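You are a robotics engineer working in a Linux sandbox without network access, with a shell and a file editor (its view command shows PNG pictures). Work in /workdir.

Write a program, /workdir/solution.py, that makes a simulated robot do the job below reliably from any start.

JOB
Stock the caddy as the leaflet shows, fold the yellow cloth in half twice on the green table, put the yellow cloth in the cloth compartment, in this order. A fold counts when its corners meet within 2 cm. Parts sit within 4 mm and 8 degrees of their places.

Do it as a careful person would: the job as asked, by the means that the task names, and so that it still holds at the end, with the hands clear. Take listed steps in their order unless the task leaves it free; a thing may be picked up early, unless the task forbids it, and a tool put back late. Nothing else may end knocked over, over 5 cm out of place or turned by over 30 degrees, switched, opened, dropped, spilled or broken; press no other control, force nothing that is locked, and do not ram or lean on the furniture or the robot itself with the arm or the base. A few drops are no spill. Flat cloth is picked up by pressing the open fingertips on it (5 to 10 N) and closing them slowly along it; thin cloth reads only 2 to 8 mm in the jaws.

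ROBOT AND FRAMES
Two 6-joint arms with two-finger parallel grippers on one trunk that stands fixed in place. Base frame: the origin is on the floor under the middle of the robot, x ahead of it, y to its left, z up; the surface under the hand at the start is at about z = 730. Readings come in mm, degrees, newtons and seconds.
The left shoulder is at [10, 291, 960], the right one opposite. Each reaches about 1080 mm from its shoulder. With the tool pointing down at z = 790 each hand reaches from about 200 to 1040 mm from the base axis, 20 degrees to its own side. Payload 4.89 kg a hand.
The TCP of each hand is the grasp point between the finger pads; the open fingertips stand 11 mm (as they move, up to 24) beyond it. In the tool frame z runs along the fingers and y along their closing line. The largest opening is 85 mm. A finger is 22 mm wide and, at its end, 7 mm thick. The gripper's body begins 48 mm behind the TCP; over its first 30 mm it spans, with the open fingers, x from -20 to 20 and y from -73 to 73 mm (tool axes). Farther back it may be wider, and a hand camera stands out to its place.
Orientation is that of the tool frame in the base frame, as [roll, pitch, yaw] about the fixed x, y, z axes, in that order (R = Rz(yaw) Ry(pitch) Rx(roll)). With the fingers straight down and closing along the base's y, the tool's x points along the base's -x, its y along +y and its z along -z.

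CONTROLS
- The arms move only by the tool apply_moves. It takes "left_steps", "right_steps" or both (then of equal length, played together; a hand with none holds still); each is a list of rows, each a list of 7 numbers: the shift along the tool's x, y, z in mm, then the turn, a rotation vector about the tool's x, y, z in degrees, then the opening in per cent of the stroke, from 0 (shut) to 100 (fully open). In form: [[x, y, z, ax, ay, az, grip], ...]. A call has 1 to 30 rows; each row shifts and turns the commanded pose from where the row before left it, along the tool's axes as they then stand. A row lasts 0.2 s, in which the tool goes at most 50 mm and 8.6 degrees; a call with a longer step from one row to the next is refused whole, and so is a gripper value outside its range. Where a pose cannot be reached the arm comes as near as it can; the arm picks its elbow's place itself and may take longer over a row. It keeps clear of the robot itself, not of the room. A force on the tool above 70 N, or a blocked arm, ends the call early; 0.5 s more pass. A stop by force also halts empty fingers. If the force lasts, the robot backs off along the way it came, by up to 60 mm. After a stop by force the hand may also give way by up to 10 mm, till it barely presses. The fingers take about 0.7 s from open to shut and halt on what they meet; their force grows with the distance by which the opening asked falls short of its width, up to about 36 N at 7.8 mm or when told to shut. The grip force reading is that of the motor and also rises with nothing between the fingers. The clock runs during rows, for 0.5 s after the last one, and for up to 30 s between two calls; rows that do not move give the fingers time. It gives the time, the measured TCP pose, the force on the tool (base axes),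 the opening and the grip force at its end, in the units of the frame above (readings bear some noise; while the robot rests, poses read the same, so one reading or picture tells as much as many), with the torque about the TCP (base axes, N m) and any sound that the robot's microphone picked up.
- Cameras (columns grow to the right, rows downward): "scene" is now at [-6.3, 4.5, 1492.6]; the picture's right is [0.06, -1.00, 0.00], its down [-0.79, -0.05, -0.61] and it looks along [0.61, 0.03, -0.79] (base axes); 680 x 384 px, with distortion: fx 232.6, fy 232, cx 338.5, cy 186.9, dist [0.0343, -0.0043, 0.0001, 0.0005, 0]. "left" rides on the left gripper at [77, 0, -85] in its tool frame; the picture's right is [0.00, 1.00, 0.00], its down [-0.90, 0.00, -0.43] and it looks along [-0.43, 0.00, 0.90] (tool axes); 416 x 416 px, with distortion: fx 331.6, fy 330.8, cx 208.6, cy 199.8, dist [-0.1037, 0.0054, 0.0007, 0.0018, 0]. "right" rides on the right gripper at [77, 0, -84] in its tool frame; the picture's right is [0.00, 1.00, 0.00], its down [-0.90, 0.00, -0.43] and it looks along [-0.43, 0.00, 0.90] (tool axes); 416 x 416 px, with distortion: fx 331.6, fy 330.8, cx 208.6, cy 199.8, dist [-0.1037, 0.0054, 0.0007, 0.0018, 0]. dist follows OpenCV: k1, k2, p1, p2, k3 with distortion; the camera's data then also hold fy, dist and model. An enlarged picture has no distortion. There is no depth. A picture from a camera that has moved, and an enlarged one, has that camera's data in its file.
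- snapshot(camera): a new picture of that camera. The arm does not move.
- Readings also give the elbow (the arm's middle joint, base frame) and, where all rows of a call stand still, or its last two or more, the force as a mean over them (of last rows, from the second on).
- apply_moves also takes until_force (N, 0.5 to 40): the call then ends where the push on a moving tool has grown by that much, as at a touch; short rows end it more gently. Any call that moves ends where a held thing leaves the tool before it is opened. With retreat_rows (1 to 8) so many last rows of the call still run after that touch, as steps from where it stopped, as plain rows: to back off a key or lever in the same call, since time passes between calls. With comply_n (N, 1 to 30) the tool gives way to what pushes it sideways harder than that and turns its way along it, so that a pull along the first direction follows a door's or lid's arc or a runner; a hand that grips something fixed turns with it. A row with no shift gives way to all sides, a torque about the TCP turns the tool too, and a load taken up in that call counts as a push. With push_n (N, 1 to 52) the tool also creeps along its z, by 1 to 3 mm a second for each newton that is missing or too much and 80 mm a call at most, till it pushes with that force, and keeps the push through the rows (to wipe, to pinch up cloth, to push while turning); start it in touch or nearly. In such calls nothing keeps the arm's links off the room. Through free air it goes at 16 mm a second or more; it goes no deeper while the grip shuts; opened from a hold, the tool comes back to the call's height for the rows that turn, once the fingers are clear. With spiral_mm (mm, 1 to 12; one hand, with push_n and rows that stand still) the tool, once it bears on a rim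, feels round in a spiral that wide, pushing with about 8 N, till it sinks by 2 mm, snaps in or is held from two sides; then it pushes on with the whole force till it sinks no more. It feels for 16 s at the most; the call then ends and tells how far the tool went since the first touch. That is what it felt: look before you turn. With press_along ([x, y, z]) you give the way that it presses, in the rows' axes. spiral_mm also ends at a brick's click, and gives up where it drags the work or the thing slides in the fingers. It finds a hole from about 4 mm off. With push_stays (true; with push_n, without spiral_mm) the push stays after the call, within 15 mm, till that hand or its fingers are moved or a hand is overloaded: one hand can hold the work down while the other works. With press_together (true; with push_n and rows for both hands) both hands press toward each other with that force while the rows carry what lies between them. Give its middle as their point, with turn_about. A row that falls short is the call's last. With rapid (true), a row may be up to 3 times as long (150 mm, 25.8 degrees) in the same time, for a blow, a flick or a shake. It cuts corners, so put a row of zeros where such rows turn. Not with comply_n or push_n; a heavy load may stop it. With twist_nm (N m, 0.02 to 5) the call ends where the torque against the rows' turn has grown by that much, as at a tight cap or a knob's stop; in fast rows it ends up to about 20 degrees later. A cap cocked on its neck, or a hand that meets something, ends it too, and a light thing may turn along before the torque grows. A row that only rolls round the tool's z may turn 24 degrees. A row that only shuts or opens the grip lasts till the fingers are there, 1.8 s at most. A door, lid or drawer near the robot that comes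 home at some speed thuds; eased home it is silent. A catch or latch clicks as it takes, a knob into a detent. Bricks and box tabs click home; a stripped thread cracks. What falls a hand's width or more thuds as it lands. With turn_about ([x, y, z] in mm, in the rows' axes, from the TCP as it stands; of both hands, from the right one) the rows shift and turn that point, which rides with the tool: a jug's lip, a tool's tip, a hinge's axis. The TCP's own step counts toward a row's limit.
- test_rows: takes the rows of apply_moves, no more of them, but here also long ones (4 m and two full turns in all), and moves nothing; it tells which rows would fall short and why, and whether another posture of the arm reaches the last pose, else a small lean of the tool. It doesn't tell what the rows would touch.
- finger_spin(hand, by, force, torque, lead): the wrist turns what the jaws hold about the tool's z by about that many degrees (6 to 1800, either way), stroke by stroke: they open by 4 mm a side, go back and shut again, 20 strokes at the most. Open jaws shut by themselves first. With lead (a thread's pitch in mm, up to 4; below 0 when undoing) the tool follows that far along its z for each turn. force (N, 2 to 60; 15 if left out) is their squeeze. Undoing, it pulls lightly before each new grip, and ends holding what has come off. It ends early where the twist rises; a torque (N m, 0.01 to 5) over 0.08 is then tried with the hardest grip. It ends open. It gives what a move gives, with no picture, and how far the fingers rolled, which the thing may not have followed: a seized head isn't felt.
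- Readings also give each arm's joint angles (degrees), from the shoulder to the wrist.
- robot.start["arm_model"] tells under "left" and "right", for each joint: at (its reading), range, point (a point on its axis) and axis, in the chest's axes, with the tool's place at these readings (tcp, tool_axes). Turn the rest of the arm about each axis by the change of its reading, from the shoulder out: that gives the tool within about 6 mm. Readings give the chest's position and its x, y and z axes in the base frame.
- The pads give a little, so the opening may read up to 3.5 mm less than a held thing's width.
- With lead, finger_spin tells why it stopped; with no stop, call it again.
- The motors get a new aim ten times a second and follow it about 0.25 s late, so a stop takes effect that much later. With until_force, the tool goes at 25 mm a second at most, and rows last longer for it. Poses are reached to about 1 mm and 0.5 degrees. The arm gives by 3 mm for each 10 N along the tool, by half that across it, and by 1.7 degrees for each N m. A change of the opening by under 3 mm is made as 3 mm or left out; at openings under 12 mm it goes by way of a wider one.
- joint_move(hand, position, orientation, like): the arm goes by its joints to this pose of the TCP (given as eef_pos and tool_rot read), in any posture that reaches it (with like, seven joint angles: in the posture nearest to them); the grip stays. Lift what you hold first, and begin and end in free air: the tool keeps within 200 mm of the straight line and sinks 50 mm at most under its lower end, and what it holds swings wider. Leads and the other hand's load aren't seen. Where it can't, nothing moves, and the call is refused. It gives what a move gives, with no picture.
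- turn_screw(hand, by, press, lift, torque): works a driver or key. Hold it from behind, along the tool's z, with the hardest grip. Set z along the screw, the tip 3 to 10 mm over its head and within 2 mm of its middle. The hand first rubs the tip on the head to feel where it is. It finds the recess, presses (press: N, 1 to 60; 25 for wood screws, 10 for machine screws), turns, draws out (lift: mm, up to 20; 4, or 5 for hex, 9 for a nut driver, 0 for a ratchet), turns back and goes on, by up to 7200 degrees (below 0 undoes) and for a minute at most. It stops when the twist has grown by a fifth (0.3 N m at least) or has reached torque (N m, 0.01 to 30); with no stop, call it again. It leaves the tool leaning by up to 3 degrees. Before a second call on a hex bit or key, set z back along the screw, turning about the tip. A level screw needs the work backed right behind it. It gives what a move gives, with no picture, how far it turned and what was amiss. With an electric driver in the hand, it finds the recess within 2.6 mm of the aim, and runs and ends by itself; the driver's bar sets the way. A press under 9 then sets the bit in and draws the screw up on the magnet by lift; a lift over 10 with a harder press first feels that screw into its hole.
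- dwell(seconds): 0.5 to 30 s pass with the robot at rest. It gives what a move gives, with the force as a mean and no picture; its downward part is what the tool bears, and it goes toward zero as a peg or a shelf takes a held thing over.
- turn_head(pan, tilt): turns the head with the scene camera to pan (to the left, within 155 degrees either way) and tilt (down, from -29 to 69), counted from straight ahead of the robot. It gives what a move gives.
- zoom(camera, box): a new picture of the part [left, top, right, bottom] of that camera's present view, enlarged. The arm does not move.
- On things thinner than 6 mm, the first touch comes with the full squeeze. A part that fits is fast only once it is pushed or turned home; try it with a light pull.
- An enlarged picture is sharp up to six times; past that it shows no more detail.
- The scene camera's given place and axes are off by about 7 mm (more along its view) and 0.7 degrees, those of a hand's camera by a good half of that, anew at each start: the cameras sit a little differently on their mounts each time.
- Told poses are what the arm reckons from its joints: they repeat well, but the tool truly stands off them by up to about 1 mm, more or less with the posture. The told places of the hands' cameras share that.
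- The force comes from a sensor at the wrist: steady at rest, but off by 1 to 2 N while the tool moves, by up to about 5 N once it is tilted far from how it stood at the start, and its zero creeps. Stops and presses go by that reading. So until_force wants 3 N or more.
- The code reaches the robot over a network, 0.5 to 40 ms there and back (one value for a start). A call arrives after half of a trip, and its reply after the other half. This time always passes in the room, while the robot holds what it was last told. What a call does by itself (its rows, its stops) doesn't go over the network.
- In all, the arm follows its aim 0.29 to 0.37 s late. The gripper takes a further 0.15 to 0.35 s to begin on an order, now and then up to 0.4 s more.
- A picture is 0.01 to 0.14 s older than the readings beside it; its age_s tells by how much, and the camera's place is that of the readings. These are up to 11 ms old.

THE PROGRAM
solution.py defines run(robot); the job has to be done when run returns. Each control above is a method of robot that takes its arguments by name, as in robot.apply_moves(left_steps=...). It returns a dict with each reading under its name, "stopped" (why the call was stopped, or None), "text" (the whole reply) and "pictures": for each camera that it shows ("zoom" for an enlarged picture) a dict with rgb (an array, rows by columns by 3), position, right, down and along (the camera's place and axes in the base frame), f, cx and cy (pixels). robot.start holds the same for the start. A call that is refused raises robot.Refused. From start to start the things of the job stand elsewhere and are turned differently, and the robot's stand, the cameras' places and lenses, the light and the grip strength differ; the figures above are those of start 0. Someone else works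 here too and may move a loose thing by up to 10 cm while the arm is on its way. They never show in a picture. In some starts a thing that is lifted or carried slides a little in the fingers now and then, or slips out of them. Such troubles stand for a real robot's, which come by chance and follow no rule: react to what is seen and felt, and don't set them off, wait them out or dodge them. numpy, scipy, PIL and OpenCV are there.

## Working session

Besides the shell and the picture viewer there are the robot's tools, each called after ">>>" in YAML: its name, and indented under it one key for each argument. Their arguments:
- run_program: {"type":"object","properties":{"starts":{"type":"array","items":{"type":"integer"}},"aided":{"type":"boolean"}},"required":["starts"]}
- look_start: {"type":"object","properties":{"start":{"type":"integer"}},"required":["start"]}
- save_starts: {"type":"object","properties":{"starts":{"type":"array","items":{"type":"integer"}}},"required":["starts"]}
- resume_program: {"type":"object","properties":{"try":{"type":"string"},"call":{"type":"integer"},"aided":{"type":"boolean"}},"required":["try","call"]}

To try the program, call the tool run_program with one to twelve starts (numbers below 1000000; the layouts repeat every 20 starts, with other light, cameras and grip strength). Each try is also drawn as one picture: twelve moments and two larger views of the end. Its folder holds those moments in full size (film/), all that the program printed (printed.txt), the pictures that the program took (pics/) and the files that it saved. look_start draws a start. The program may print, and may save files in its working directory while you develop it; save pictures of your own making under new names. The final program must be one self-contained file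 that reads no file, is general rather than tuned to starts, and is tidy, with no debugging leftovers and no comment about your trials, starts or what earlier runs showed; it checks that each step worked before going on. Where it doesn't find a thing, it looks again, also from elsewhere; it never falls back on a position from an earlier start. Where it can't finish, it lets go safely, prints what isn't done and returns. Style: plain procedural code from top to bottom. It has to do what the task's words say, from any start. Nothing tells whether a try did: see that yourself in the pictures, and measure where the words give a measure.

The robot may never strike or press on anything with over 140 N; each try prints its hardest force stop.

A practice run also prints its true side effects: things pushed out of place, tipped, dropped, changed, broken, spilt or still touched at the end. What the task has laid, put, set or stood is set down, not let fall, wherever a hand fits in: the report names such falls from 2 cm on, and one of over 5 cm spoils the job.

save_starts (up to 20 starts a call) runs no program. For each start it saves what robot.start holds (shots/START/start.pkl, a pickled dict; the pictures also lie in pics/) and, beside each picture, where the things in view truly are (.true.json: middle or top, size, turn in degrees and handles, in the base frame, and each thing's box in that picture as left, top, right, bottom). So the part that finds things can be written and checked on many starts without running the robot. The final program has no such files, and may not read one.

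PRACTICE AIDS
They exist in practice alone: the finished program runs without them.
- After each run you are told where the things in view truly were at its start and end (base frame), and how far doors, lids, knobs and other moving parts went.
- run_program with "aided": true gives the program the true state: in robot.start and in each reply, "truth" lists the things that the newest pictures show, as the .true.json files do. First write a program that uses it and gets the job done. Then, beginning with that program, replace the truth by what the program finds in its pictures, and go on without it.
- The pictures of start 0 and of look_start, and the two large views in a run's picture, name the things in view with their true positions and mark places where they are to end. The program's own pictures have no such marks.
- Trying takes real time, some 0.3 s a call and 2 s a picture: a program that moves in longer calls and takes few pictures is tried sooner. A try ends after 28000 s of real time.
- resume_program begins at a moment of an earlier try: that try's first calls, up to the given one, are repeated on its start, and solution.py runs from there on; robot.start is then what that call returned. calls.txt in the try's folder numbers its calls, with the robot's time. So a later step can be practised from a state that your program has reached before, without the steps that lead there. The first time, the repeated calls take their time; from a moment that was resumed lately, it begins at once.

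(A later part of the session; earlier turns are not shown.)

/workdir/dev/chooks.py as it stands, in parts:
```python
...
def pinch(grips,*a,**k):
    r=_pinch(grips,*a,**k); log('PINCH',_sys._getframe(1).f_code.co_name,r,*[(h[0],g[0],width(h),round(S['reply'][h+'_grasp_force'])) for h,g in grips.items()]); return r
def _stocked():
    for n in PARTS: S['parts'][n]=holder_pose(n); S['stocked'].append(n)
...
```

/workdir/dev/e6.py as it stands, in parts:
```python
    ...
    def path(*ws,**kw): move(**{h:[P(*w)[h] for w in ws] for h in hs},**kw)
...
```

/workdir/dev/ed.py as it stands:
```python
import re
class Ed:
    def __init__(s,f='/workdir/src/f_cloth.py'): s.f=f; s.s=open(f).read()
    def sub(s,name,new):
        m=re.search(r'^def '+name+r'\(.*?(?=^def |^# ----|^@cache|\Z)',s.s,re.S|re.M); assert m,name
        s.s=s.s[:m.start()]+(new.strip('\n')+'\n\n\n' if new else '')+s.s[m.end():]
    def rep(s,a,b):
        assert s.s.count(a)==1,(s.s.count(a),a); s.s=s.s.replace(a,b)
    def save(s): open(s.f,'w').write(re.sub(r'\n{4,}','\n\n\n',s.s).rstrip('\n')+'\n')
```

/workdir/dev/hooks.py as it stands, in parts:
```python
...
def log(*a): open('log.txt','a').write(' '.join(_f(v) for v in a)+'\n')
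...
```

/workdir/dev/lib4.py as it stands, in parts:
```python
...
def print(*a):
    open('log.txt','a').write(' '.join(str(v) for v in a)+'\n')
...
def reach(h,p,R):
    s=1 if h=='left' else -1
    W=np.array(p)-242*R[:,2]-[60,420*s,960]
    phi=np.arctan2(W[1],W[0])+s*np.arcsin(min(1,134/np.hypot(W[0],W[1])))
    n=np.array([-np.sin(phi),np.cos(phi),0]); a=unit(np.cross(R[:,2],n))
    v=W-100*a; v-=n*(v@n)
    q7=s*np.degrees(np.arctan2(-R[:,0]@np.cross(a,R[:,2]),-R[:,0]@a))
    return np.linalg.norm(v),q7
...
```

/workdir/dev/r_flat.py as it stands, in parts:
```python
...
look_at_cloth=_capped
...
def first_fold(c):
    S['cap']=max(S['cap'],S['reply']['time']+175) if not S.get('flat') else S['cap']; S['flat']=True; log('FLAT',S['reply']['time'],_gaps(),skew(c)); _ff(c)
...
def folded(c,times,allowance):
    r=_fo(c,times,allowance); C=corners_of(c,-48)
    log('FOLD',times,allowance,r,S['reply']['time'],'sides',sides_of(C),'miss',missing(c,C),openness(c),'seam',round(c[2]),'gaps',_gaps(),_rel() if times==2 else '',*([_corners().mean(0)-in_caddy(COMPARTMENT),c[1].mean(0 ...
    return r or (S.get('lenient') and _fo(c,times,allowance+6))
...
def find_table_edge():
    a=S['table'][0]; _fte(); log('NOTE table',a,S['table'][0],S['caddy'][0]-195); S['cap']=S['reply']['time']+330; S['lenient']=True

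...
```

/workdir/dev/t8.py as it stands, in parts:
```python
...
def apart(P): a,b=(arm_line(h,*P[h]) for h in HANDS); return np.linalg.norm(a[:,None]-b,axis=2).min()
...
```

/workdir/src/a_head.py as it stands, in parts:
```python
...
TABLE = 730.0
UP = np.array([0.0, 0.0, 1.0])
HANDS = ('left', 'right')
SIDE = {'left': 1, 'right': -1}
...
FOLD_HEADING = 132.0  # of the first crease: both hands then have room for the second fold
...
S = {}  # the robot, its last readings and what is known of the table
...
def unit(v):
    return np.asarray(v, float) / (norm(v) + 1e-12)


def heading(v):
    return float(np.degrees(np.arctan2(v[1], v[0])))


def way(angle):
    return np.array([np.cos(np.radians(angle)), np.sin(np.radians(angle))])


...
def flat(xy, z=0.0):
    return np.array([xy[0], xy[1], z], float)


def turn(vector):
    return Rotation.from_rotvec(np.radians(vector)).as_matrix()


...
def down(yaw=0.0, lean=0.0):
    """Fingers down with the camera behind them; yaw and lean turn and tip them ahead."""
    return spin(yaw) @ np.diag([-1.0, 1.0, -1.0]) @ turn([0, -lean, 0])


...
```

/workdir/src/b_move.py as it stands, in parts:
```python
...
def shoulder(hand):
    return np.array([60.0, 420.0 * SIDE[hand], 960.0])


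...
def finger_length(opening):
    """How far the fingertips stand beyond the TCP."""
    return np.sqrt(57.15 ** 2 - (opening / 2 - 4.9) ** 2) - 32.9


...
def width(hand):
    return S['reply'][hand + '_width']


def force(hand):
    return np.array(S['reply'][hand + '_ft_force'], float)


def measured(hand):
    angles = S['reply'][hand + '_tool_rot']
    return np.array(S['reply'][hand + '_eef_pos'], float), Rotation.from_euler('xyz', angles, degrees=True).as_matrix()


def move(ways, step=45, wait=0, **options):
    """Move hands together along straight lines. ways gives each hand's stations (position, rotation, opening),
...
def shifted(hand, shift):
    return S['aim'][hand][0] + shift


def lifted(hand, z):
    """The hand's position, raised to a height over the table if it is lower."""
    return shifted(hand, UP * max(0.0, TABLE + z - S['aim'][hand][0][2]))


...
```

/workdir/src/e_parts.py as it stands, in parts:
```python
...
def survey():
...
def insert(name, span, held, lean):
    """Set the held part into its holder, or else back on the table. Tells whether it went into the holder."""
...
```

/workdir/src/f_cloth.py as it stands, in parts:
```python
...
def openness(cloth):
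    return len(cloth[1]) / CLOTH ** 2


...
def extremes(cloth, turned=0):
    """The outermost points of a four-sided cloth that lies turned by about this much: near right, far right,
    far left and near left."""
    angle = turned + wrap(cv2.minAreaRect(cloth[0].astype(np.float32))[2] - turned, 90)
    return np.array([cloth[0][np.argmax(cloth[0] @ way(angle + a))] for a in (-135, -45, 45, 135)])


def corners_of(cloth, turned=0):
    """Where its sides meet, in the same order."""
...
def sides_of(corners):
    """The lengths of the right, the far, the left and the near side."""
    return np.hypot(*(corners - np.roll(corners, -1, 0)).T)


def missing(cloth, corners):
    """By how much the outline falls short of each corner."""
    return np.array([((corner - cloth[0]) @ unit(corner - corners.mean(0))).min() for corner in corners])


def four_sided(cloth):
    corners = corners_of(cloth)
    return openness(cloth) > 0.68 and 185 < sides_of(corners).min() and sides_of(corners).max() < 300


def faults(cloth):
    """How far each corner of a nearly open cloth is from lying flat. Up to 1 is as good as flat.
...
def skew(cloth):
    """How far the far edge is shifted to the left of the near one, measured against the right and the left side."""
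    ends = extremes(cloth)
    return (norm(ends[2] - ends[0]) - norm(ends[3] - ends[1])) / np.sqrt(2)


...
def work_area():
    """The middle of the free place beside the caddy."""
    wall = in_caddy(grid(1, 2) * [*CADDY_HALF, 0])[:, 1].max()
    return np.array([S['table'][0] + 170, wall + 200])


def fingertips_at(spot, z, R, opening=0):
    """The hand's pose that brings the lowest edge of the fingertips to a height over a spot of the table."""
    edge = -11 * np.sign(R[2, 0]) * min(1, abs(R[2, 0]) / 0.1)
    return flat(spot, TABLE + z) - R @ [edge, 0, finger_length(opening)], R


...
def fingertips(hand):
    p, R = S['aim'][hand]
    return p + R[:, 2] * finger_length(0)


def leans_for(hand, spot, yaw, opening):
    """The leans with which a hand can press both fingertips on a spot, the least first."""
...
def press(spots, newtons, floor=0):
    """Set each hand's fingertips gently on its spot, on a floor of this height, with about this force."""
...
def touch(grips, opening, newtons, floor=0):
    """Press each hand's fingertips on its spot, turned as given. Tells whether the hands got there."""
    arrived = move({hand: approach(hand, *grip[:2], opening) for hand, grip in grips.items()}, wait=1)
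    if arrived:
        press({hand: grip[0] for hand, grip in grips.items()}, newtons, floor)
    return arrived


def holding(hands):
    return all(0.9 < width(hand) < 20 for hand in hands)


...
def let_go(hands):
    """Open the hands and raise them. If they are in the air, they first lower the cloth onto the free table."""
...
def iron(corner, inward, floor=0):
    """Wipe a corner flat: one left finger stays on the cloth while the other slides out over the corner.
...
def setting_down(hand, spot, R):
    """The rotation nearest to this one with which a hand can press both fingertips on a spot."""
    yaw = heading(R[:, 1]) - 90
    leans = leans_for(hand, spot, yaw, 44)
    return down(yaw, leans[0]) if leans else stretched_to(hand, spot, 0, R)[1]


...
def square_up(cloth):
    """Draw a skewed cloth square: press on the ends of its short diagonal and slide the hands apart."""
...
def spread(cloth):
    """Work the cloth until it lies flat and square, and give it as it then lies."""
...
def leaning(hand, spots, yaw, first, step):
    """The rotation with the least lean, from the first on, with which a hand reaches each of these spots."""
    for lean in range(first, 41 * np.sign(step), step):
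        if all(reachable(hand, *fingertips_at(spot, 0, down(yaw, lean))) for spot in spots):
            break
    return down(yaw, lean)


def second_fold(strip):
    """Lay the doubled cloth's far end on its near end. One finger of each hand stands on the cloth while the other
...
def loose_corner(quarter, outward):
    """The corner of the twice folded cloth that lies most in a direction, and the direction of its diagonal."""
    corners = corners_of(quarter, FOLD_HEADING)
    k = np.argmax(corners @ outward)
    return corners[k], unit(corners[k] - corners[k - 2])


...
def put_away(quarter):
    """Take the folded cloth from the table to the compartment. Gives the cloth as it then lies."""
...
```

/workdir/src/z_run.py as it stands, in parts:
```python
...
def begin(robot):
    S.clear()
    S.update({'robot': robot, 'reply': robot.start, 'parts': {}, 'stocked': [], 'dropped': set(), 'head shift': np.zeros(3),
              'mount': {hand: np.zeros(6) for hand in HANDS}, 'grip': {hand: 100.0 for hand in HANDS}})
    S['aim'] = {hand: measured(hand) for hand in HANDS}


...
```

View /workdir/pics/m.png

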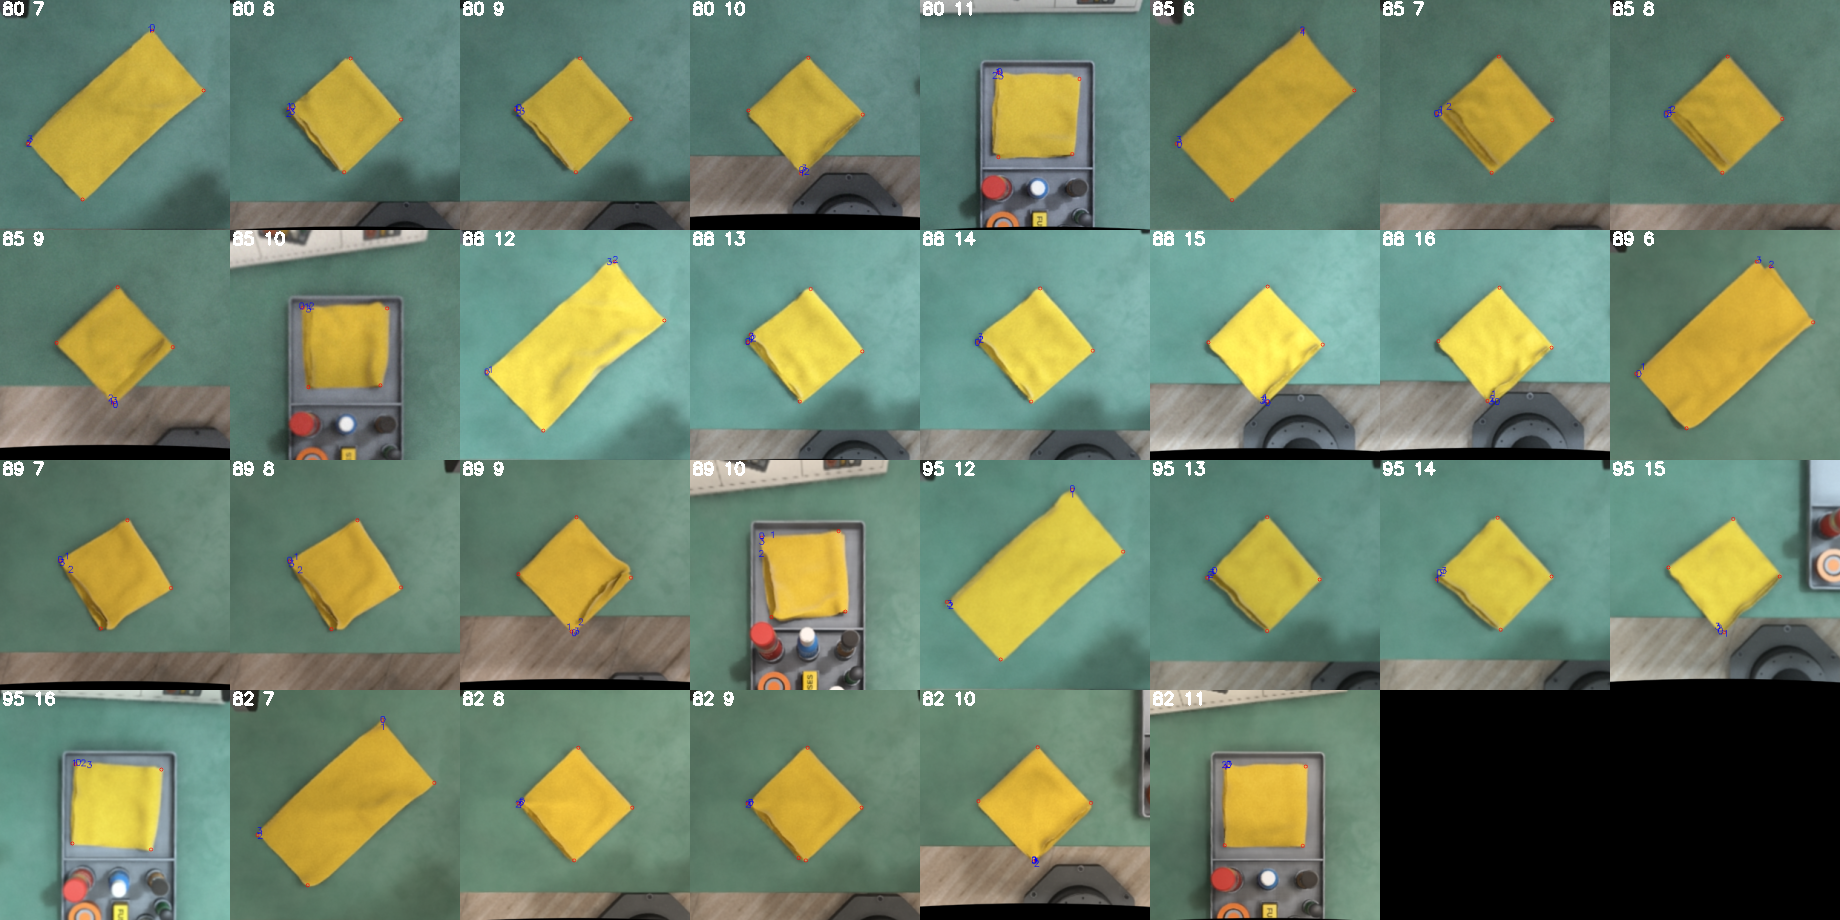

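```bash
cd /workdir && cat build.sh && cat > dev/r_tq.py <<'E'

def run(robot):
    begin(robot)
    S['table']=(350,-500,700)
    for hand,spot,yaw in (('left',np.array([600,560.]),-90),('right',np.array([640,-640.+180]),-90)):
        if hand=='right': break
        for lean in (0,18):
            R0=down(yaw,lean)
            move({hand:[(lifted(hand,250),),(*fingertips_at(spot,200,R0,44),44),fingertips_at(spot,20,R0,44)]},wait=2)
            for tilt in (0,-1,-0.5,0.5,1,0):
                R=R0@turn([tilt,0,0])
                move({hand:[fingertips_at(spot,12,R,44)]},wait=3)
                t0=np.array(S['reply'][hand+'_ft_torque']); f0=force(hand)
                press({hand:spot},9,-1)
                t1=np.array(S['reply'][hand+'_ft_torque']); f1=force(hand)
                move({hand:[(None,)]},wait=3)
                t2=np.array(S['reply'][hand+'_ft_torque'])
                print(hand,lean,tilt,'free',t0.round(3),'F',(f1-f0).round(1),'T',((t1-t0)@R).round(3),((t2-t0)@R).round(3),'rot',Rotation.from_matrix(R0.T@measured(hand)[1]).as_rotvec(degrees=True).round(2))
E
./build.sh dev/r_tq.py
```

```text
#!/bin/bash
# build.sh [extra dev files]
cd /workdir; cat src/[a-z]_*.py "$@" > solution.py; python3 -m py_compile solution.py && python3 -m pyflakes solution.py 2>/dev/null; wc -l solution.py
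1832 solution.py
```

>>> run_program:
  starts: [0,8,14]
  aided: true

```text
start 0: the program ran to its end; ended at 72 s after 47 calls; force stops 0; side effects: none; picture: runs/070_start0/film.png
truly, at the start (base frame, mm): contact spray can middle [747.0, -401.0, 778.0], turned 171.0 degrees; screen cleaner middle [442.0, -277.0, 775.0], turned 162.0 degrees; dusting brush middle [653.0, -380.0, 768.0], turned -91.0 degrees; solder dispenser middle [745.0, -260.0, 761.0], turned 87.0 degrees; heat paste middle [655.0, -486.0, 749.0], turned -60.0 degrees; orange tape roll middle [615.0, -293.0, 739.0], turned 176.0 degrees; fuse pack middle [599.0, -402.0, 745.0], turned 14.0 degrees; yellow cloth middle [707.0, 153.0, 746.0], its own corners [[601.0, 190.0, 735.0], [647.0, 145.0, 733.0], [738.0, 56.0, 731.0], [735.0, 212.0, 755.0]], 32% lying open; green table top [748.0, 28.0, 730.0], turned -90.0 degrees; cloth compartment top [669.0, -140.0, 736.0], turned -90.0 degrees; grey caddy middle [603.0, -140.0, 744.0], turned -90.0 degrees; folded blue t-shirt middle [638.0, -752.0, 759.0], turned -89.0 degrees
truly, at the end (base frame, mm): contact spray can middle [747.0, -401.0, 778.0], turned 171.0 degrees; screen cleaner middle [442.0, -277.0, 775.0], turned 162.0 degrees; dusting brush middle [653.0, -380.0, 768.0], turned -91.0 degrees; solder dispenser middle [745.0, -260.0, 761.0], turned 87.0 degrees; heat paste middle [655.0, -486.0, 749.0], turned -60.0 degrees; orange tape roll middle [615.0, -293.0, 739.0], turned 176.0 degrees; fuse pack middle [599.0, -402.0, 745.0], turned 14.0 degrees; yellow cloth middle [707.0, 153.0, 746.0], its own corners [[601.0, 190.0, 735.0], [647.0, 145.0, 733.0], [738.0, 56.0, 731.0], [735.0,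 212.0, 755.0]], 32% lying open; green table top [748.0, 28.0, 730.0], turned -90.0 degrees; cloth compartment top [669.0, -140.0, 736.0], turned -90.0 degrees; blue drive module middle [548.0, 670.0, 741.0], turned -90.0 degrees; degaussing coil middle [683.0, 795.0, 735.0], turned -90.0 degrees; connector rest middle [683.0, 795.0, 736.0], turned -90.0 degrees; grey caddy middle [603.0, -140.0, 744.0], turned -90.0 degrees; lock ring middle [483.0, 910.0, 735.0], turned -90.0 degrees; folded blue t-shirt middle [638.0, -752.0, 759.0], turned -89.0 degrees
left 0 0 free [-0.02  0.09  0.01] F [-2.  -0.5  7.6] T [-0.07 -0.02  0.02] [-0.06 -0.02  0.01] rot [0.1 0.  0.1]
left 0 -1 free [-0.13  0.04 -0.01] F [-0.5 -1.2  8. ] T [ 0.21   0.09  -0.008] [ 0.2    0.101 -0.048] rot [-0.7 -0.   0.1]
left 0 -0.5 free [0.02 0.02 0.  ] F [-1.3 -0.6  8. ] T [ 0.21 -0.02 -0.  ] [ 0.22 -0.01 -0.  ] rot [-0.4  0.1  0.1]
left 0 0.5 free [-0.01 -0.03  0.  ] F [ 0.8 -0.4  7.2] T [-0.03 -0.    0.  ] [-0.06 -0.   -0.02] rot [0.3 0.  0.2]
left 0 1 free [ 0.02 -0.03 -0.01] F [ 0.4 -1.2  9.5] T [-0.11   0.06  -0.011] [-0.08   0.04  -0.021] rot [0.4 0.  0.2]
left 0 0 free [0.01 0.   0.  ] F [-0.7 -1.   7.2] T [0.14 0.03 0.01] [ 0.14  0.   -0.02] rot [-0.  -0.   0.2]
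left 18 0 free [ 0.22 -0.05  0.02] F [-0.7 -1.3  7.9] T [ 0.18  -0.03   0.005] [ 0.168 -0.03  -0.002] rot [ 0.07 -0.   -0.1 ]
left 18 -1 free [ 0.15 -0.03  0.  ] F [ 0.1 -1.5  8.1] T [ 0.241  0.042 -0.099] [ 0.232  0.032 -0.096] rot [-0.77  0.1   0.1 ]
left 18 -0.5 free [ 0.16  0.02 -0.03] F [-0.8 -1.4  7.1] T [ 0.168 -0.009 -0.097] [ 0.146 -0.029 -0.1  ] rot [-0.43  0.   -0.1 ]
left 18 0.5 free [ 0.19  0.02 -0.03] F [-0.8 -1.3  7.3] T [-0.013  0.02  -0.007] [ 0.048 -0.02  -0.015] rot [0.26 0.   0.19]
left 18 1 free [ 0.22  0.01 -0.02] F [-0.3 -0.6  8. ] T [-0.228 -0.019  0.075] [-0.266 -0.048  0.087] rot [ 0.66 -0.1   0.19]
left 18 0 free [ 0.11  0.05 -0.03] F [-1.8 -1.9  8.3] T [ 0.003  0.06  -0.022] [ 0.013  0.09  -0.025] rot [ 0.07 -0.1  -0.09]

start 8: the program ran to its end; ended at 64 s after 43 calls; force stops 0; side effects: none; picture: runs/070_start8/film.png
truly, at the start (base frame, mm): contact spray can middle [561.0, -504.0, 778.0], turned 82.0 degrees; screen cleaner middle [396.0, -411.0, 775.0], turned 97.0 degrees; dusting brush middle [550.0, -325.0, 768.0], turned -125.0 degrees; solder dispenser middle [424.0, -336.0, 761.0], turned 63.0 degrees; heat paste middle [495.0, -490.0, 749.0], turned -35.0 degrees; orange tape roll middle [657.0, -502.0, 739.0], turned -35.0 degrees; fuse pack middle [560.0, -431.0, 745.0], turned 2.0 degrees; yellow cloth middle [640.0, 64.0, 748.0], its own corners [[557.0, 124.0, 743.0], [580.0, 51.0, 730.0], [679.0, -16.0, 731.0], [782.0, 79.0, 731.0]], 31% lying open; green table top [698.0, -22.0, 730.0], turned -90.0 degrees; cloth compartment top [619.0, -190.0, 736.0], turned -90.0 degrees; grey caddy middle [553.0, -190.0, 744.0], turned -90.0 degrees; leaflet middle [898.0, -245.0, 863.0],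 turned -97.0 degrees; folded blue t-shirt middle [588.0, -802.0, 759.0], turned -89.0 degrees
truly, at the end (base frame, mm): contact spray can middle [561.0, -504.0, 778.0], turned 82.0 degrees; screen cleaner middle [396.0, -411.0, 775.0], turned 97.0 degrees; dusting brush middle [550.0, -325.0, 768.0], turned -125.0 degrees; solder dispenser middle [424.0, -336.0, 761.0], turned 63.0 degrees; heat paste middle [495.0, -490.0, 749.0], turned -35.0 degrees; orange tape roll middle [657.0, -502.0, 739.0], turned -35.0 degrees; fuse pack middle [560.0, -431.0, 745.0], turned 2.0 degrees; yellow cloth middle [640.0, 64.0, 748.0], its own corners [[557.0, 124.0, 743.0], [580.0, 51.0, 730.0], [679.0, -16.0, 731.0], [782.0, 79.0, 731.0]], 31% lying open; green table top [698.0, -22.0, 730.0], turned -90.0 degrees; cloth compartment top [619.0, -190.0, 736.0], turned -90.0 degrees; blue drive module middle [498.0, 620.0, 741.0], turned -90.0 degrees; anode connector middle [633.0, 745.0, 751.0], turned -90.0 degrees; degaussing coil middle [633.0, 745.0, 735.0], turned -90.0 degrees; connector rest middle [633.0, 745.0, 736.0], turned -90.0 degrees; lock ring middle [433.0, 860.0, 735.0], turned -90.0 degrees; grey caddy middle [553.0, -190.0, 744.0], turned -90.0 degrees
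left 0 0 free [ 0.01 -0.11  0.03] F [-1.4 -0.5  8. ] T [ 0.14 -0.1   0.02] [ 0.13 -0.1   0.01] rot [0. 0. 0.]
left 0 -1 free [ 0.01 -0.06 -0.02] F [-0.5 -0.3  8.5] T [ 0.23  -0.049 -0.051] [ 0.21  -0.059 -0.031] rot [-0.8 -0.1 -0. ]
left 0 -0.5 free [ 0.08 -0.21 -0.01] F [0.2 0.  8. ] T [ 0.45  -0.13  -0.001] [ 0.42  -0.08  -0.021] rot [-0.3 -0.   0. ]
left 0 0.5 free [-0.02 -0.06 -0.01] F [ 0.6 -1.   7.7] T [-0.1  -0.02 -0.03] [-0.08 -0.03 -0.02] rot [-0. -0.  0.]
left 0 1 free [-0.05 -0.07  0.  ] F [ 0.4 -0.9  8.7] T [-0.27  -0.07   0.001] [-0.29  0.01 -0.  ] rot [0.4 0.  0. ]
left 0 0 free [-0.1  -0.04 -0.01] F [-0.8 -2.1  7.3] T [ 0.06  0.18 -0.04] [ 0.06  0.17 -0.03] rot [-0. -0.  0.]
left 18 0 free [ 0.04 -0.02  0.02] F [ 0.  -1.7  8.7] T [-0.028 -0.    -0.022] [-0.041 -0.04   0.003] rot [0.03 0.   0.1 ]
left 18 -1 free [ 0.1  -0.02  0.01] F [-0.4 -1.   9.1] T [ 0.216 -0.108 -0.114] [ 0.175 -0.088 -0.111] rot [-0.86 -0.1  -0.19]
left 18 -0.5 free [0.01 0.01 0.  ] F [-1.1 -1.5  7.1] T [ 0.064  0.061 -0.094] [ 0.131  0.101 -0.115] rot [-0.2  0.1  0. ]
left 18 0.5 free [ 0.07 -0.02  0.  ] F [ 0.5 -2.2  8. ] T [-0.051  0.02   0.037] [-0.048  0.     0.015] rot [ 0.07  0.1  -0.1 ]
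left 18 1 free [ 0.   -0.07  0.02] F [ 0.  -1.8  7.1] T [-0.102  0.071  0.042] [-0.108  0.021  0.056] rot [0.69 0.2  0.28]
left 18 0 free [ 0.   -0.03 -0.01] F [-1.2 -1.9  8. ] T [-0.012  0.07  -0.038] [ 0.048  0.07  -0.047] rot [ 0.1  0.1 -0. ]

start 14: the program ran to its end; ended at 68 s after 46 calls; force stops 0; side effects: none; picture: runs/070_start14/film.png
truly, at the start (base frame, mm): contact spray can middle [820.0, -458.0, 778.0], turned -87.0 degrees; screen cleaner middle [657.0, -422.0, 775.0], turned 7.0 degrees; dusting brush middle [855.0, -322.0, 768.0], turned 8.0 degrees; solder dispenser middle [691.0, -499.0, 761.0], turned -20.0 degrees; heat paste middle [681.0, -319.0, 749.0], turned 16.0 degrees; orange tape roll middle [768.0, -355.0, 739.0], turned 68.0 degrees; fuse pack middle [579.0, -372.0, 745.0], turned 124.0 degrees; yellow cloth middle [734.0, 133.0, 745.0], its own corners [[631.0, 187.0, 744.0], [672.0, 129.0, 731.0], [805.0, 60.0, 731.0], [846.0, 217.0, 731.0]], 34% lying open; green table top [798.0, -22.0, 730.0], turned -90.0 degrees; cloth compartment top [719.0, -190.0, 736.0], turned -90.0 degrees; grey caddy middle [653.0, -190.0, 744.0], turned -90.0 degrees
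truly, at the end (base frame, mm): contact spray can middle [820.0, -458.0, 778.0], turned -87.0 degrees; screen cleaner middle [657.0, -422.0, 775.0], turned 7.0 degrees; dusting brush middle [855.0, -322.0, 768.0], turned 8.0 degrees; solder dispenser middle [691.0, -499.0, 761.0], turned -20.0 degrees; heat paste middle [681.0, -319.0, 749.0], turned 16.0 degrees; orange tape roll middle [768.0, -355.0, 739.0], turned 68.0 degrees; fuse pack middle [579.0, -372.0, 745.0], turned 124.0 degrees; yellow cloth middle [734.0, 133.0, 745.0], its own corners [[631.0, 187.0, 744.0], [672.0, 129.0, 731.0], [805.0, 60.0, 731.0], [846.0, 217.0, 731.0]], 34% lying open; green table top [798.0, -22.0, 730.0], turned -90.0 degrees; cloth compartment top [719.0, -190.0, 736.0], turned -90.0 degrees; green drive module middle [553.0, 620.0, 741.0], turned -90.0 degrees; red drive module middle [508.0, 620.0, 741.0], turned -90.0 degrees; neck board middle [543.0, 710.0, 742.0], turned -110.0 degrees; degaussing coil middle [733.0, 745.0, 735.0], turned -90.0 degrees; grey caddy middle [653.0, -190.0, 744.0], turned -90.0 degrees
left 0 0 free [0.   0.02 0.01] F [-1.9 -0.5  7.6] T [ 0.06 -0.05  0.  ] [ 0.06 -0.06  0.01] rot [0. 0. 0.]
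left 0 -1 free [ 0.02  0.03 -0.01] F [ 0.2 -0.2  7.8] T [ 0.22  -0.059 -0.031] [ 0.23  -0.05  -0.011] rot [-0.8 -0.   0. ]
left 0 -0.5 free [0.03 0.02 0.  ] F [-0.4 -0.8  7.7] T [ 0.16 -0.03  0.01] [ 0.18  -0.06  -0.011] rot [-0.4 -0.   0. ]
left 0 0.5 free [-0.01  0.04 -0.04] F [ 0.8 -0.6  8.1] T [-0.13 -0.04 -0.04] [-0.16 -0.05 -0.04] rot [0.3 0.  0. ]
left 0 1 free [-0.03  0.06 -0.02] F [-0.2 -0.4  7.3] T [-0.24  -0.051 -0.029] [-0.25  -0.051 -0.029] rot [0.6 0.  0. ]
left 0 0 free [ 0.02  0.   -0.02] F [ 0.4 -0.8  7.5] T [ 0.06 -0.04 -0.05] [ 0.08 -0.07 -0.04] rot [-0.1 -0.   0. ]
left 18 0 free [ 0.05 -0.01 -0.02] F [-1.9 -1.7  8. ] T [0.013 0.04  0.006] [0.044 0.04  0.007] rot [0.03 0.1  0.1 ]
left 18 -1 free [ 0.05  0.02 -0.04] F [-0.7 -0.8  8.3] T [ 0.2   -0.068 -0.098] [ 0.187 -0.038 -0.104] rot [-0.79  0.   -0.29]
left 18 -0.5 free [ 0.03  0.08 -0.05] F [-1.5 -1.6  9. ] T [ 0.026  0.051 -0.082] [ 0.048  0.041 -0.078] rot [-0.4 -0.   0. ]
left 18 0.5 free [ 0.05  0.01 -0.05] F [-0.3 -2.4  7.4] T [-0.026  0.02   0.05 ] [-0.07   0.01   0.012] rot [0.29 0.   0.29]
left 18 1 free [ 0.03  0.02 -0.06] F [ 0.  -0.9 10.8] T [-0.133  0.121  0.041] [-0.102  0.061  0.042] rot [0.52 0.1  0.38]
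left 18 0 free [ 0.08  0.01 -0.03] F [-1.5 -1.8  8.2] T [ 0.054 -0.02  -0.06 ] [ 0.076  0.01  -0.056] rot [0. 0. 0.]
```

```bash
cd /workdir && grep -v "^ " runs/069_start98/log.txt | awk '/LOOK 9 /,/LOOK 13 /' | grep -v "snap\|look_down" | cut -c1-200; grep -v "^ " runs/069_start93/log.txt | grep "LOOK\|PINCH\|unroll" | cut -c1-200 | sed -n 5,22p
```

```text
LOOK 9 smooth t 397.8 open 0.95 sides [265.1 263.0 264.3 273.1] miss [4.3 -0.91 -4.3 2.9] gaps (273 255 263 260 366 377) faults [0.92 0.89 1.44 0.95] skew 6.2
NOTE square_up 6.2
#204 402.7 appl touch:1303 (l [696.7 413.6 813.8] F [0.50 0.80 0.00] w 32.4 gf 0) (r [903.9 235.6 818.2] F [-0.20 1.7 0.40] w 31.6 gf 0)
#205 403.6 appl square_up:1549 (l [696.8 413.4 820.1] F [-0.20 0.90 -0.40] w 32.4 gf 0) (r [903.9 235.7 819.5] F [0.00 0.90 0.70] w 31.6 gf 0)
LOOK 10 smooth t 408.2 open 0.96 sides [265.9 265.0 265.1 274.2] miss [4.1 0.36 -4.5 3.4] gaps (273 255 263 260 366 377) faults [0.84 0.73 1.43 0.90] skew 8.2
LOOK 11 smooth t 410.1 open 0.95 sides [265.2 263.1 264.4 273.0] miss [4.1 -0.74 -4.4 2.8] gaps (273 255 263 260 366 377) faults [0.81 0.86 1.49 0.95] skew 6.7
NOTE square_up 6.7
#210 415.1 appl touch:1303 (l [696.3 413.5 813.0] F [0.10 0.90 0.70] w 32.0 gf 0) (r [905.4 237.1 823.7] F [-0.80 1.20 1.20] w 31.6 gf 0)
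#211 415.9 appl square_up:1549 (l [696.0 413.5 819.9] F [-0.20 0.50 0.20] w 32.0 gf 0) (r [905.4 237.0 823.7] F [-0.90 1.30 1.10] w 31.6 gf 0)
LOOK 12 smooth t 420.6 open 0.96 sides [266.0 264.8 264.8 274.2] miss [3.9 0.32 -4.3 3.3] gaps (273 255 263 260 366 377) faults [0.78 0.72 1.49 0.86] skew 8.1
LOOK 13 smooth t 422.5 open 0.95 sides [265.0 263.0 264.4 273.1] miss [4.1 -1.20 -4.4 3.1] gaps (273 255 263 260 366 377) faults [0.82 0.93 1.43 1.04] skew 6.5
PINCH pinch_tips True (l [701.7 357.7] 3.2 8)
#154 273.1 appl unroll:1351 (l [862.5 393.7 760.4] F [-0.20 -0.20 -0.20] w 18.2 gf 0) (r [856.5 233.6 760.6] F [0.30 0.50 -1.00] w 18.2 gf 0)
#155 274.4 appl unroll:1353 (l [863.2 394.2 860.4] F [0.00 0.40 -0.70] w 18.2 gf 0) (r [856.6 233.7 859.4] F [0.20 0.30 -0.90] w 17.9 gf 0)
LOOK 3 spread t 279.1 open 0.68 sides [218.0 221.8 235.2 224.2] miss [-3.4 -29.1 33.0 5.5] gaps (224 195 232 176 353 220)
PINCH pinch_tips True (l [630.0 441.2] 1.9 42) (r [649.3 262.0] 7.7 41)
#166 303.9 appl unroll:1351 (l [861.9 417.6 759.0] F [-0.70 0.40 -0.50] w 17.9 gf 0) (r [851.9 213.0 760.4] F [-1.8 0.50 3.6] w 17.9 gf 0)
#167 305.2 appl unroll:1353 (l [862.2 417.8 859.4] F [0.00 0.10 -0.40] w 17.9 gf 0) (r [852.8 212.1 858.1] F [0.30 0.50 -1.10] w 17.9 gf 0)
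LOOK 4 spread t 310.1 open 0.83 sides [242.2 236.5 274.6 245.0] miss [3.8 -16.2 6.6 1.40] gaps (262 212 269 215 343 339) faults [1.5 6.6 3.4 1.21] skew 6.1
LOOK 5 smooth t 323.7 open 0.83 sides [261.6 243.9 268.8 224.9] miss [6.0 -7.3 4.2 -0.63] gaps (267 222 266 193 331 344) faults [2.3 4.2 2.6 1.9] skew -5.2
PINCH pinch_tips True (l [620.8 351.5] 2.6 8) (r [648.7 172.8] 2.9 6)
#184 347.3 appl unroll:1351 (l [862.4 407.3 759.1] F [-0.40 0.70 -0.60] w 18.2 gf 0) (r [850.5 221.4 760.3] F [-1.7 0.80 4.9] w 17.6 gf 0)
#185 348.5 appl unroll:1353 (l [862.8 406.6 860.3] F [-0.10 0.70 0.20] w 18.2 gf 0) (r [851.5 221.7 857.4] F [0.10 0.80 -0.70] w 17.9 gf 0)
LOOK 6 spread t 353.2 open 0.84 sides [254.2 234.3 268.6 248.4] miss [4.4 -0.81 4.0 3.1] gaps (235 233 271 191 320 337) faults [2.0 4.4 3.6 1.15] skew 1.18
LOOK 7 smooth t 379.3 open 0.87 sides [258.8 245.7 271.3 245.5] miss [2.6 1.32 4.9 2.4] gaps (232 235 272 208 329 341) faults [1.9 3.6 3.2 1.12] skew -3.4
PINCH pinch_tips True (l [631.7 372.1] 1.9 43) (r [680.4 176.5] 9.3 42)
#207 403.4 appl unroll:1351 (l [862.9 427.9 758.3] F [-0.30 0.90 -0.50] w 17.9 gf 0) (r [853.0 203.8 760.3] F [-0.40 0.30 0.70] w 18.9 gf 0)
#208 404.7 appl unroll:1353 (l [862.9 427.8 859.4] F [0.10 0.70 -0.80] w 17.9 gf 0) (r [853.0 203.9 860.0] F [0.70 0.60 -0.70] w 18.9 gf 0)
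LOOK 8 spread t 409.6 open 0.90 sides [258.2 256.8 272.4 244.5] miss [-2.6 -6.3 0.34 3.2] gaps (265 239 266 218 347 353) faults [1.08 2.4 1.17 1.7] skew 1.04
```

```bash
cd /workdir && grep -v "^ " runs/069_start98/log.txt | awk '/^FLAT 588/,/LOOK 34 /' | grep -v "snap\|look_down" | cut -c1-260; grep -A3 "^#.*let_go" runs/069_start98/log.txt | grep TEXT | sort | uniq -c | head -5; cat src/a_head.py | sed -n 1,123p
```

```text
FLAT 588.8 (271 268 267 267 381 377) -1.7
#296 592.2 appl touch:1303 (l [842.0 530.4 894.4] F [-0.50 1.5 0.10] w 84.2 gf 0) (r [869.1 253.8 887.0] F [0.20 0.50 0.60] w 85.0 gf 0)
PINCH first_fold False (l [841.7 530.1] 84.2 0) (r [896.3 300.9] 85.0 0)
NOTE let_go
#297 595.6 appl let_go:1325 (l [705.7 382.1 803.6] F [-0.10 1.10 -0.40] w 44.5 gf 0) (r [729.3 108.4 820.9] F [-0.80 0.80 5.6] w 44.5 gf 0) STOP 10 (right hand): the force on the tool passed its limit at 96 N (
#298 597.3 appl let_go:1327 (l [706.0 381.9 820.3] F [-0.10 0.50 -0.30] w 41.3 gf 0) (r [729.3 108.4 823.7] F [0.30 0.40 0.20] w 41.3 gf 0)
LOOK 34 fold_an t 601.6 open 0.89 sides [290.2 265.3 229.4 278.5] miss [0.81 13.6 -43.1 7.8] gaps (271 268 267 267 381 377) faults [0.23 2.3 7.4 1.27] skew 3.0
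      2      TEXT stops so far: 1, the hardest at 96 N
      2      TEXT stops so far: 2, the hardest at 97 N
      2      TEXT stops so far: 3, the hardest at 97 N
      2      TEXT stops so far: 4, the hardest at 97 N
"""Stock the caddy, fold the yellow cloth in half twice and lay it in the cloth compartment.

Lengths are in mm and angles in degrees. A pose is a position and a rotation matrix in the base frame.
"""
from functools import cache

import cv2
import numpy as np
from scipy.ndimage import map_coordinates
from scipy.optimize import least_squares
from scipy.spatial.transform import Rotation

TABLE = 730.0
UP = np.array([0.0, 0.0, 1.0])
HANDS = ('left', 'right')
SIDE = {'left': 1, 'right': -1}
CAMERA = np.array([77.0, 0.0, -85.0])
STRETCH = (180, 803)  # how near to its shoulder and how far from it an arm holds its wrist
PARKED = {'left': (430, 480, 1050), 'right': (400, -640, 1050)}

# The parts, in the leaflet's order. shape: convex pieces from the foot up, each a colour and (height, radius) pairs.
# place: the holder's middle and the height of its rim, in the caddy's frame. rim: the rim's radius.
# hold: the fingertips' height on the part. width: what the jaws close on.
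PARTS = {
    'dusting brush': dict(
        shape=[('brown', [(0, 12.4), (35, 12.4), (39, 10.5)]), (None, [(39, 9.8), (49, 9.8)]),
               ('dark', [(49, 9.8), (70.5, 13), (74.5, 9.7)])],
        place=(-54.1, -59.6, 27.8), rim=15.2, hold=26, width=26),
    'screen cleaner': dict(
        shape=[('blue', [(0, 15), (54, 15), (62, 13), (68, 9)]), ('white', [(65, 10), (87.5, 10), (88.5, 9)])],
        place=(-54.1, 0.2, 27.8), rim=17.7, hold=36, width=30),
    'contact spray can': dict(
        shape=[('red', [(0, 17.5), (63, 17.5)]), (None, [(63, 17.5), (74, 15.8)]),
               ('red', [(73, 15.8), (93, 15.8), (95, 14.3)])],
        place=(-54.1, 60.0, 27.8), rim=20.1, hold=46, width=35),
    'fuse pack': dict(
        shape=[('yellow', [(0, 1), (29, 1)])],
        place=(-116.7, -2.8, 17.6), rim=0, hold=15, width=22),
    'tape roll': dict(
        shape=[('orange', [(0, 26), (18.4, 26)])],
        place=(-117.0, 54.5, 23.0), rim=0, hold=6, width=52),
    'heat paste': dict(
        shape=[('grey', [(0, 14), (36, 14)]), ('white', [(36, 14), (37, 14)])],
        place=(-130.8, -44.6, 19.7), rim=16.5, hold=18, width=28),
    'solder dispenser': dict(
        shape=[('green', [(0, 9.7), (51, 9.7)]), ('dark', [(51, 10.3), (59, 10.3), (61, 7)])],
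        place=(-100.0, -70.2, 23.8), rim=12.5, hold=32, width=21),
}
JAW_ROOM = 11.0
FUSE_HALF = (24.7, 10.7)
CADDY_HALF = (155.0, 93.0)
CADDY_FLOOR = 6.0
COMPARTMENT = np.array([66.0, 0.0, CADDY_FLOOR])
COMPARTMENT_HALF = np.array([85.0, 89.0])
CLOTH = 274.0
FOLD_HEADING = 132.0  # of the first crease: both hands then have room for the second fold

# Ranges of greenness, warmth and lightness (see tones).
COLOURS = {
    'table': ((0.11, 0.30), (-0.12, 0.12), (-1.5, 0.9)),
    'grey': ((-0.08, 0.09), (0.02, 0.38), (-1.5, 1.5)),
    'red': ((-1.0, -0.11), (0.25, 2.5), (-2.0, 1.5)),
    'orange': ((-0.14, 0.16), (0.5, 2.5), (-1.2, 1.5)),
    'yellow': ((0.15, 1.0), (0.45, 2.5), (-1.3, 1.5)),
    'brown': ((-0.03, 0.18), (0.42, 1.05), (-1.3, 0.15)),
    'blue': ((-0.1, 0.25), (-2.0, -0.25), (-2.0, 1.0)),
    'green': ((0.27, 1.0), (-0.3, 0.25), (-1.8, -0.1)),
    'white': ((-0.07, 0.10), (0.08, 0.38), (-0.2, 1.5)),
    'dark': ((-0.08, 0.11), (0.0, 0.40), (-2.2, -0.2)),
}

S = {}  # the robot, its last readings and what is known of the table


# ---------------------------------------------------------------- geometry

def norm(v):
    return float(np.linalg.norm(v))


def unit(v):
    return np.asarray(v, float) / (norm(v) + 1e-12)


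def heading(v):
    return float(np.degrees(np.arctan2(v[1], v[0])))


def way(angle):
    return np.array([np.cos(np.radians(angle)), np.sin(np.radians(angle))])


def wrap(angle, period=360):
    return (angle + period / 2) % period - period / 2


def flat(xy, z=0.0):
    return np.array([xy[0], xy[1], z], float)


def turn(vector):
    return Rotation.from_rotvec(np.radians(vector)).as_matrix()


def spin(angle):
    return turn([0, 0, angle])


def down(yaw=0.0, lean=0.0):
    """Fingers down with the camera behind them; yaw and lean turn and tip them ahead."""
    return spin(yaw) @ np.diag([-1.0, 1.0, -1.0]) @ turn([0, -lean, 0])


def tipped(direction, angle):
    """The rotation that leans downward fingers toward a level direction."""
    d = unit(direction)
    return turn(angle * np.array([d[1], -d[0], 0]))


def grid(half, step):
    """Level shifts on a square grid."""
    ticks = np.arange(-half, half + step / 2, step)
    return np.stack(np.meshgrid(ticks, ticks, [0.0], indexing='ij'), -1).reshape(-1, 3)
```

```bash
cd /workdir && cp -r src bak/src_069 && cat > /tmp/e1.py <<'E'
import sys; sys.path.insert(0,'dev')
from ed import Ed
e=Ed()
e.sub('fingertips_at','''def fingertips_at(spot, z, R, opening=0):
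    """The hand's pose that brings the lowest edge of the fingertips to a height over a spot of the table."""
    edge = -11 * np.sign(R[2, 0]) * min(1, abs(R[2, 0]) / 0.1)
    lower_finger = max(0, abs(R[2, 1]) - 0.07) * (opening / 2 + 5)
    return flat(spot, TABLE + z + lower_finger) - R @ [edge, 0, finger_length(opening)], R
''')
e.sub('press','''def press(spots, newtons, floor=0):
    """Set each hand's fingertips gently on its spot, on a floor of this height, with about this force.
    A hand whose fingertips stand level rocks till both bear alike."""
    free = {hand: (force(hand)[2], torque(hand)) for hand in spots}
    heights = {hand: floor + np.array([4.5, 2, 1.3 - newtons / 3.3]) for hand in spots}
    turned = {hand: S['aim'][hand][1] for hand in spots}
    axes = {hand: np.cross(R[:, 1], UP) * (abs(R[2, 1]) < 0.01 and width(hand) > 20) for hand, R in turned.items()}
    for hand in spots:
        S['aim'][hand] = (measured(hand)[0], turned[hand])
    for attempt in range(6):
        move({hand: [fingertips_at(spot, z, turned[hand], width(hand)) for z in heights[hand]] for hand, spot in spots.items()},
             step=10, wait=1)
        lack = {hand: newtons - force(hand)[2] + free[hand][0] for hand in spots}
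        lopsided = {hand: (torque(hand) - free[hand][1]) @ axes[hand] for hand in spots}
        if max(map(abs, lack.values())) < 2 and max(map(abs, lopsided.values())) < 0.05:
            break
        heights = {hand: heights[hand][-1:] - np.clip(lack[hand] / 3.3, -3, 3) for hand in spots}
        turned = {hand: turn(3 * np.clip(lopsided[hand], -0.2, 0.2) * axes[hand]) @ turned[hand] for hand in spots}
''')
e.rep('''def measured(hand):''','''def torque(hand):
    return np.array(S['reply'][hand + '_ft_torque'], float)


def measured(hand):''')
e.sub('let_go','''def let_go(hands):
    """Open the hands and raise them. Cloth that they hold in the air is first lowered onto the free table."""
    if any(holding([hand]) and fingertips(hand)[2] > TABLE + 40 for hand in hands):
        shift = flat(work_area() + [0, 20]) - flat(np.mean([fingertips(hand) for hand in hands], 0))
        move({hand: [(lifted(hand, 190),), (lifted(hand, 190) + shift,)] for hand in hands}, wait=1)
        move({hand: [(shifted(hand, UP * (TABLE + 25 - fingertips(hand)[2])),)] for hand in hands}, until_force=8)
    move({hand: [(None, None, max(42, width(hand))), (None,), (None,), (None,), (lifted(hand, 90),)] for hand in hands})
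''')
e.rep('yield short / 15 +','yield short / 9 +')
e.sub('smooth','''def middle_grips(cloth):
    """How both hands can pinch the ends of a spread cloth's middle line, or None if it lies out of their reach."""
    corners = corners_of(cloth)
    along = unit(corners[2:].sum(0) - corners[:2].sum(0))
    spots, yaw = {'left': corners[2:].mean(0) - 16 * along, 'right': corners[:2].mean(0) + 16 * along}, heading(along) - 180
    if all(leans_for(hand, spot, yaw, 44) for hand, spot in spots.items()):
        return {hand: (spot, leaning(hand, [spot], yaw, 0, 6 * SIDE[hand]), (0, 0)) for hand, spot in spots.items()}
    return None


def smooth(cloth, limit):
    """Iron a nearly open cloth and draw it square while that helps. Gives the cloth and whether it then lies flat."""
    before, pulls = np.inf, 0
    while four_sided(cloth) and openness(cloth) > 0.8 and sides_of(corners_of(cloth)).min() > 222 and middle_grips(cloth):
        corners, fault = corners_of(cloth), faults(cloth)
        excess = np.maximum(fault - 0.85, 0).sum()
        if missing(cloth, corners).max() < 7 * limit and abs(skew(cloth)) > 4 * max(limit, fault.max()) and pulls < 4:
            pulls += 1 if square_up(cloth) else 4
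        elif 0.15 < excess < 0.7 * before:
            before = excess
            for k in np.flatnonzero(fault > max(0.9, 0.55 * fault.max())):
                iron(corners[k], unit(corners.mean(0) - corners[k]))
        else:
            return cloth, fault.max() < limit and abs(skew(cloth)) < 7 * limit
        cloth = look_at_cloth()
    return cloth, False
''')
e.sub('square_up','''def square_up(cloth):
    """Draw a skewed cloth square: press on the ends of its short diagonal and slide the hands apart.
    Tells whether the hands got there."""
    ends = extremes(cloth)[[3, 1] if skew(cloth) > 0 else [2, 0]]
    along = unit(ends[0] - ends[1])
    spots = {hand: end - SIDE[hand] * 48 * along for hand, end in zip(HANDS, ends)}
    grips = {hand: (spot, setting_down(hand, spot, down(heading(spot - shoulder(hand)[:2])))) for hand, spot in spots.items()}
    arrived = touch(grips, 32, 5)
    if arrived:
        move({hand: [(shifted(hand, SIDE[hand] * flat(along) * (2.3 + 0.38 * abs(skew(cloth)))),)] for hand in HANDS}, step=3)
    move({hand: [(lifted(hand, 90),)] for hand in HANDS})
    return arrived
''')
e.rep('''    corners = corners_of(cloth)
    along = unit(corners[2:].sum(0) - corners[:2].sum(0))
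    spots = {'left': corners[2:].mean(0) - 16 * along, 'right': corners[:2].mean(0) + 16 * along}
    grips = {hand: (spot, leaning(hand, [spot], heading(along) - 180, 0, 6 * SIDE[hand]), (0, 0)) for hand, spot in spots.items()}
    if not pinch(grips, 44, 9):
''','''    if not pinch(middle_grips(cloth), S.get('op', 44), 9):
''')
e.save()
E
python3 /tmp/e1.py && cat > dev/r_cyc.py <<'E'

_press=press
def press(spots,n,floor=0):
    t0={h:torque(h) for h in spots}; R0={h:S['aim'][h][1] for h in spots}; k=_N[0]
    _press(spots,n,floor)
    log('PRESS',_sys._getframe(2).f_code.co_name,_sys._getframe(3).f_code.co_name,_N[0]-k,*[(h[0],float((torque(h)-t0[h])@np.cross(R0[h][:,1],UP)),float(Rotation.from_matrix(R0[h].T@S['aim'][h][1]).as_rotvec(degrees=True)[0])) for h in spots])
def run(robot):
    begin(robot)
    survey(); _stocked()
    n=int(abs(robot.start['left_eef_pos'][0])*10)
    find_table_edge(); S['cap']=520
    try:
        cloth=look_at_cloth()
        for k in range(9):
            S['op']=(44,38)[(n+k)%2]; 
            c=spread(cloth); log('NOTE op',S['op']); S['cap']=max(S['cap'],S['reply']['time']+150) if S['reply']['time']<480 else S['cap']
            first_fold(c)
            cloth = look_at_cloth(work_area(), 4)
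            if not folded(cloth, 1, 1): continue
            second_fold(cloth)
            cloth = look_at_cloth(work_area() + [-20, 90], 8)
            if not folded(cloth, 2, 8): continue
            corner, outward = loose_corner(cloth, way(FOLD_HEADING - 45))
            iron(corner, way(heading(outward) + 191), 6)
            cloth = look_at_cloth(cloth[1].mean(0), 8)
            if not folded(cloth, 2, 0): continue
            cloth = put_away(cloth)
            folded(cloth, 2, 1)
            if S['reply']['time']>400: break
    except RuntimeError as e: print(e)
E
./build.sh && python3 dev/syn.py 13 15 8 | tail -12; ./build.sh dev/hooks.py dev/chooks.py dev/r_flat.py dev/r_cyc.py; grep -n "^def survey" -A28 src/*.py | cut -c1-170
```

```text
1814 solution.py

 13: dir [1. 0.] look far813 | look far815 | f1 far819 | dy 8 lean 6 lay C-10 | 
 15: dir [ 1. -0.] f1 C4 | f2 roll166 | dy -161 lean 24 lay C-11 | 
 8: dir [1. 0.] f1 C4 | dy -61 lean 0 lay C1 | 1923 solution.py
src/e_parts.py:32:def survey():
src/e_parts.py-33-    move({hand: [(PARKED[hand], down(), 85)] for hand in HANDS}, wait=1)
src/e_parts.py-34-    S['caddy'] = caddy_from_head()
src/e_parts.py-35-    calibrate('left')
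src/e_parts.py-36-    calibrate('right')
src/e_parts.py-37-    S['head shift'] = flat(S['caddy'] - caddy_from_head())
src/e_parts.py-38-    wide = dict(S['wide'], position=S['wide']['position'] + S['head shift'])
src/e_parts.py-39-    S['table'] = table_bounds(wide, S['caddy'])
src/e_parts.py-40-    score, S['leaflet'] = find_leaflet(wide, S['caddy'])
src/e_parts.py-41-    if score < 0.4:
src/e_parts.py-42-        raise RuntimeError("the leaflet wasn't found")
src/e_parts.py-43-    parts_from_head()
src/e_parts.py-44-
src/e_parts.py-45-
src/e_parts.py-46-def loose_parts():
src/e_parts.py-47-    return [name for name in PARTS if name not in S['stocked']]
src/e_parts.py-48-
src/e_parts.py-49-
src/e_parts.py-50-def parts_from_head():
src/e_parts.py-51-    """Note where the head sees parts standing on the table."""
src/e_parts.py-52-    near, right, _ = S['table']
src/e_parts.py-53-    centre = np.array([near + 270, right + 250, TABLE])
src/e_parts.py-54-    pic = head_picture(centre, 580)
src/e_parts.py-55-    for name in S['stocked']:
src/e_parts.py-56-        blank_out(pic, name, S['parts'][name])
src/e_parts.py-57-    for name in loose_parts():
src/e_parts.py-58-        score, pose = spot_part(pic, name, centre, 300)
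src/e_parts.py-59-        if score > 0.4:
src/e_parts.py-60-            S['parts'][name] = pose
Traceback (most recent call last):
  File "/tmp/e1.py", line 29, in <module>
    e.rep('''def measured(hand):''','''def torque(hand):
    ~~~~~^^^^^^^^^^^^^^^^^^^^^^^^^^^^^^^^^^^^^^^^^^^^^^^
        return np.array(S['reply'][hand + '_ft_torque'], float)
        ^^^^^^^^^^^^^^^^^^^^^^^^^^^^^^^^^^^^^^^^^^^^^^^^^^^^^^^
    
    
    
    
    def measured(hand):''')
    ^^^^^^^^^^^^^^^^^^^^^^^
  File "/workdir/dev/ed.py", line 8, in rep
    assert s.s.count(a)==1,(s.s.count(a),a); s.s=s.s.replace(a,b)
           ^^^^^^^^^^^^^^^
AssertionError: (0, 'def measured(hand):')
cat: dev/r_cyc.py: No such file or directory
```

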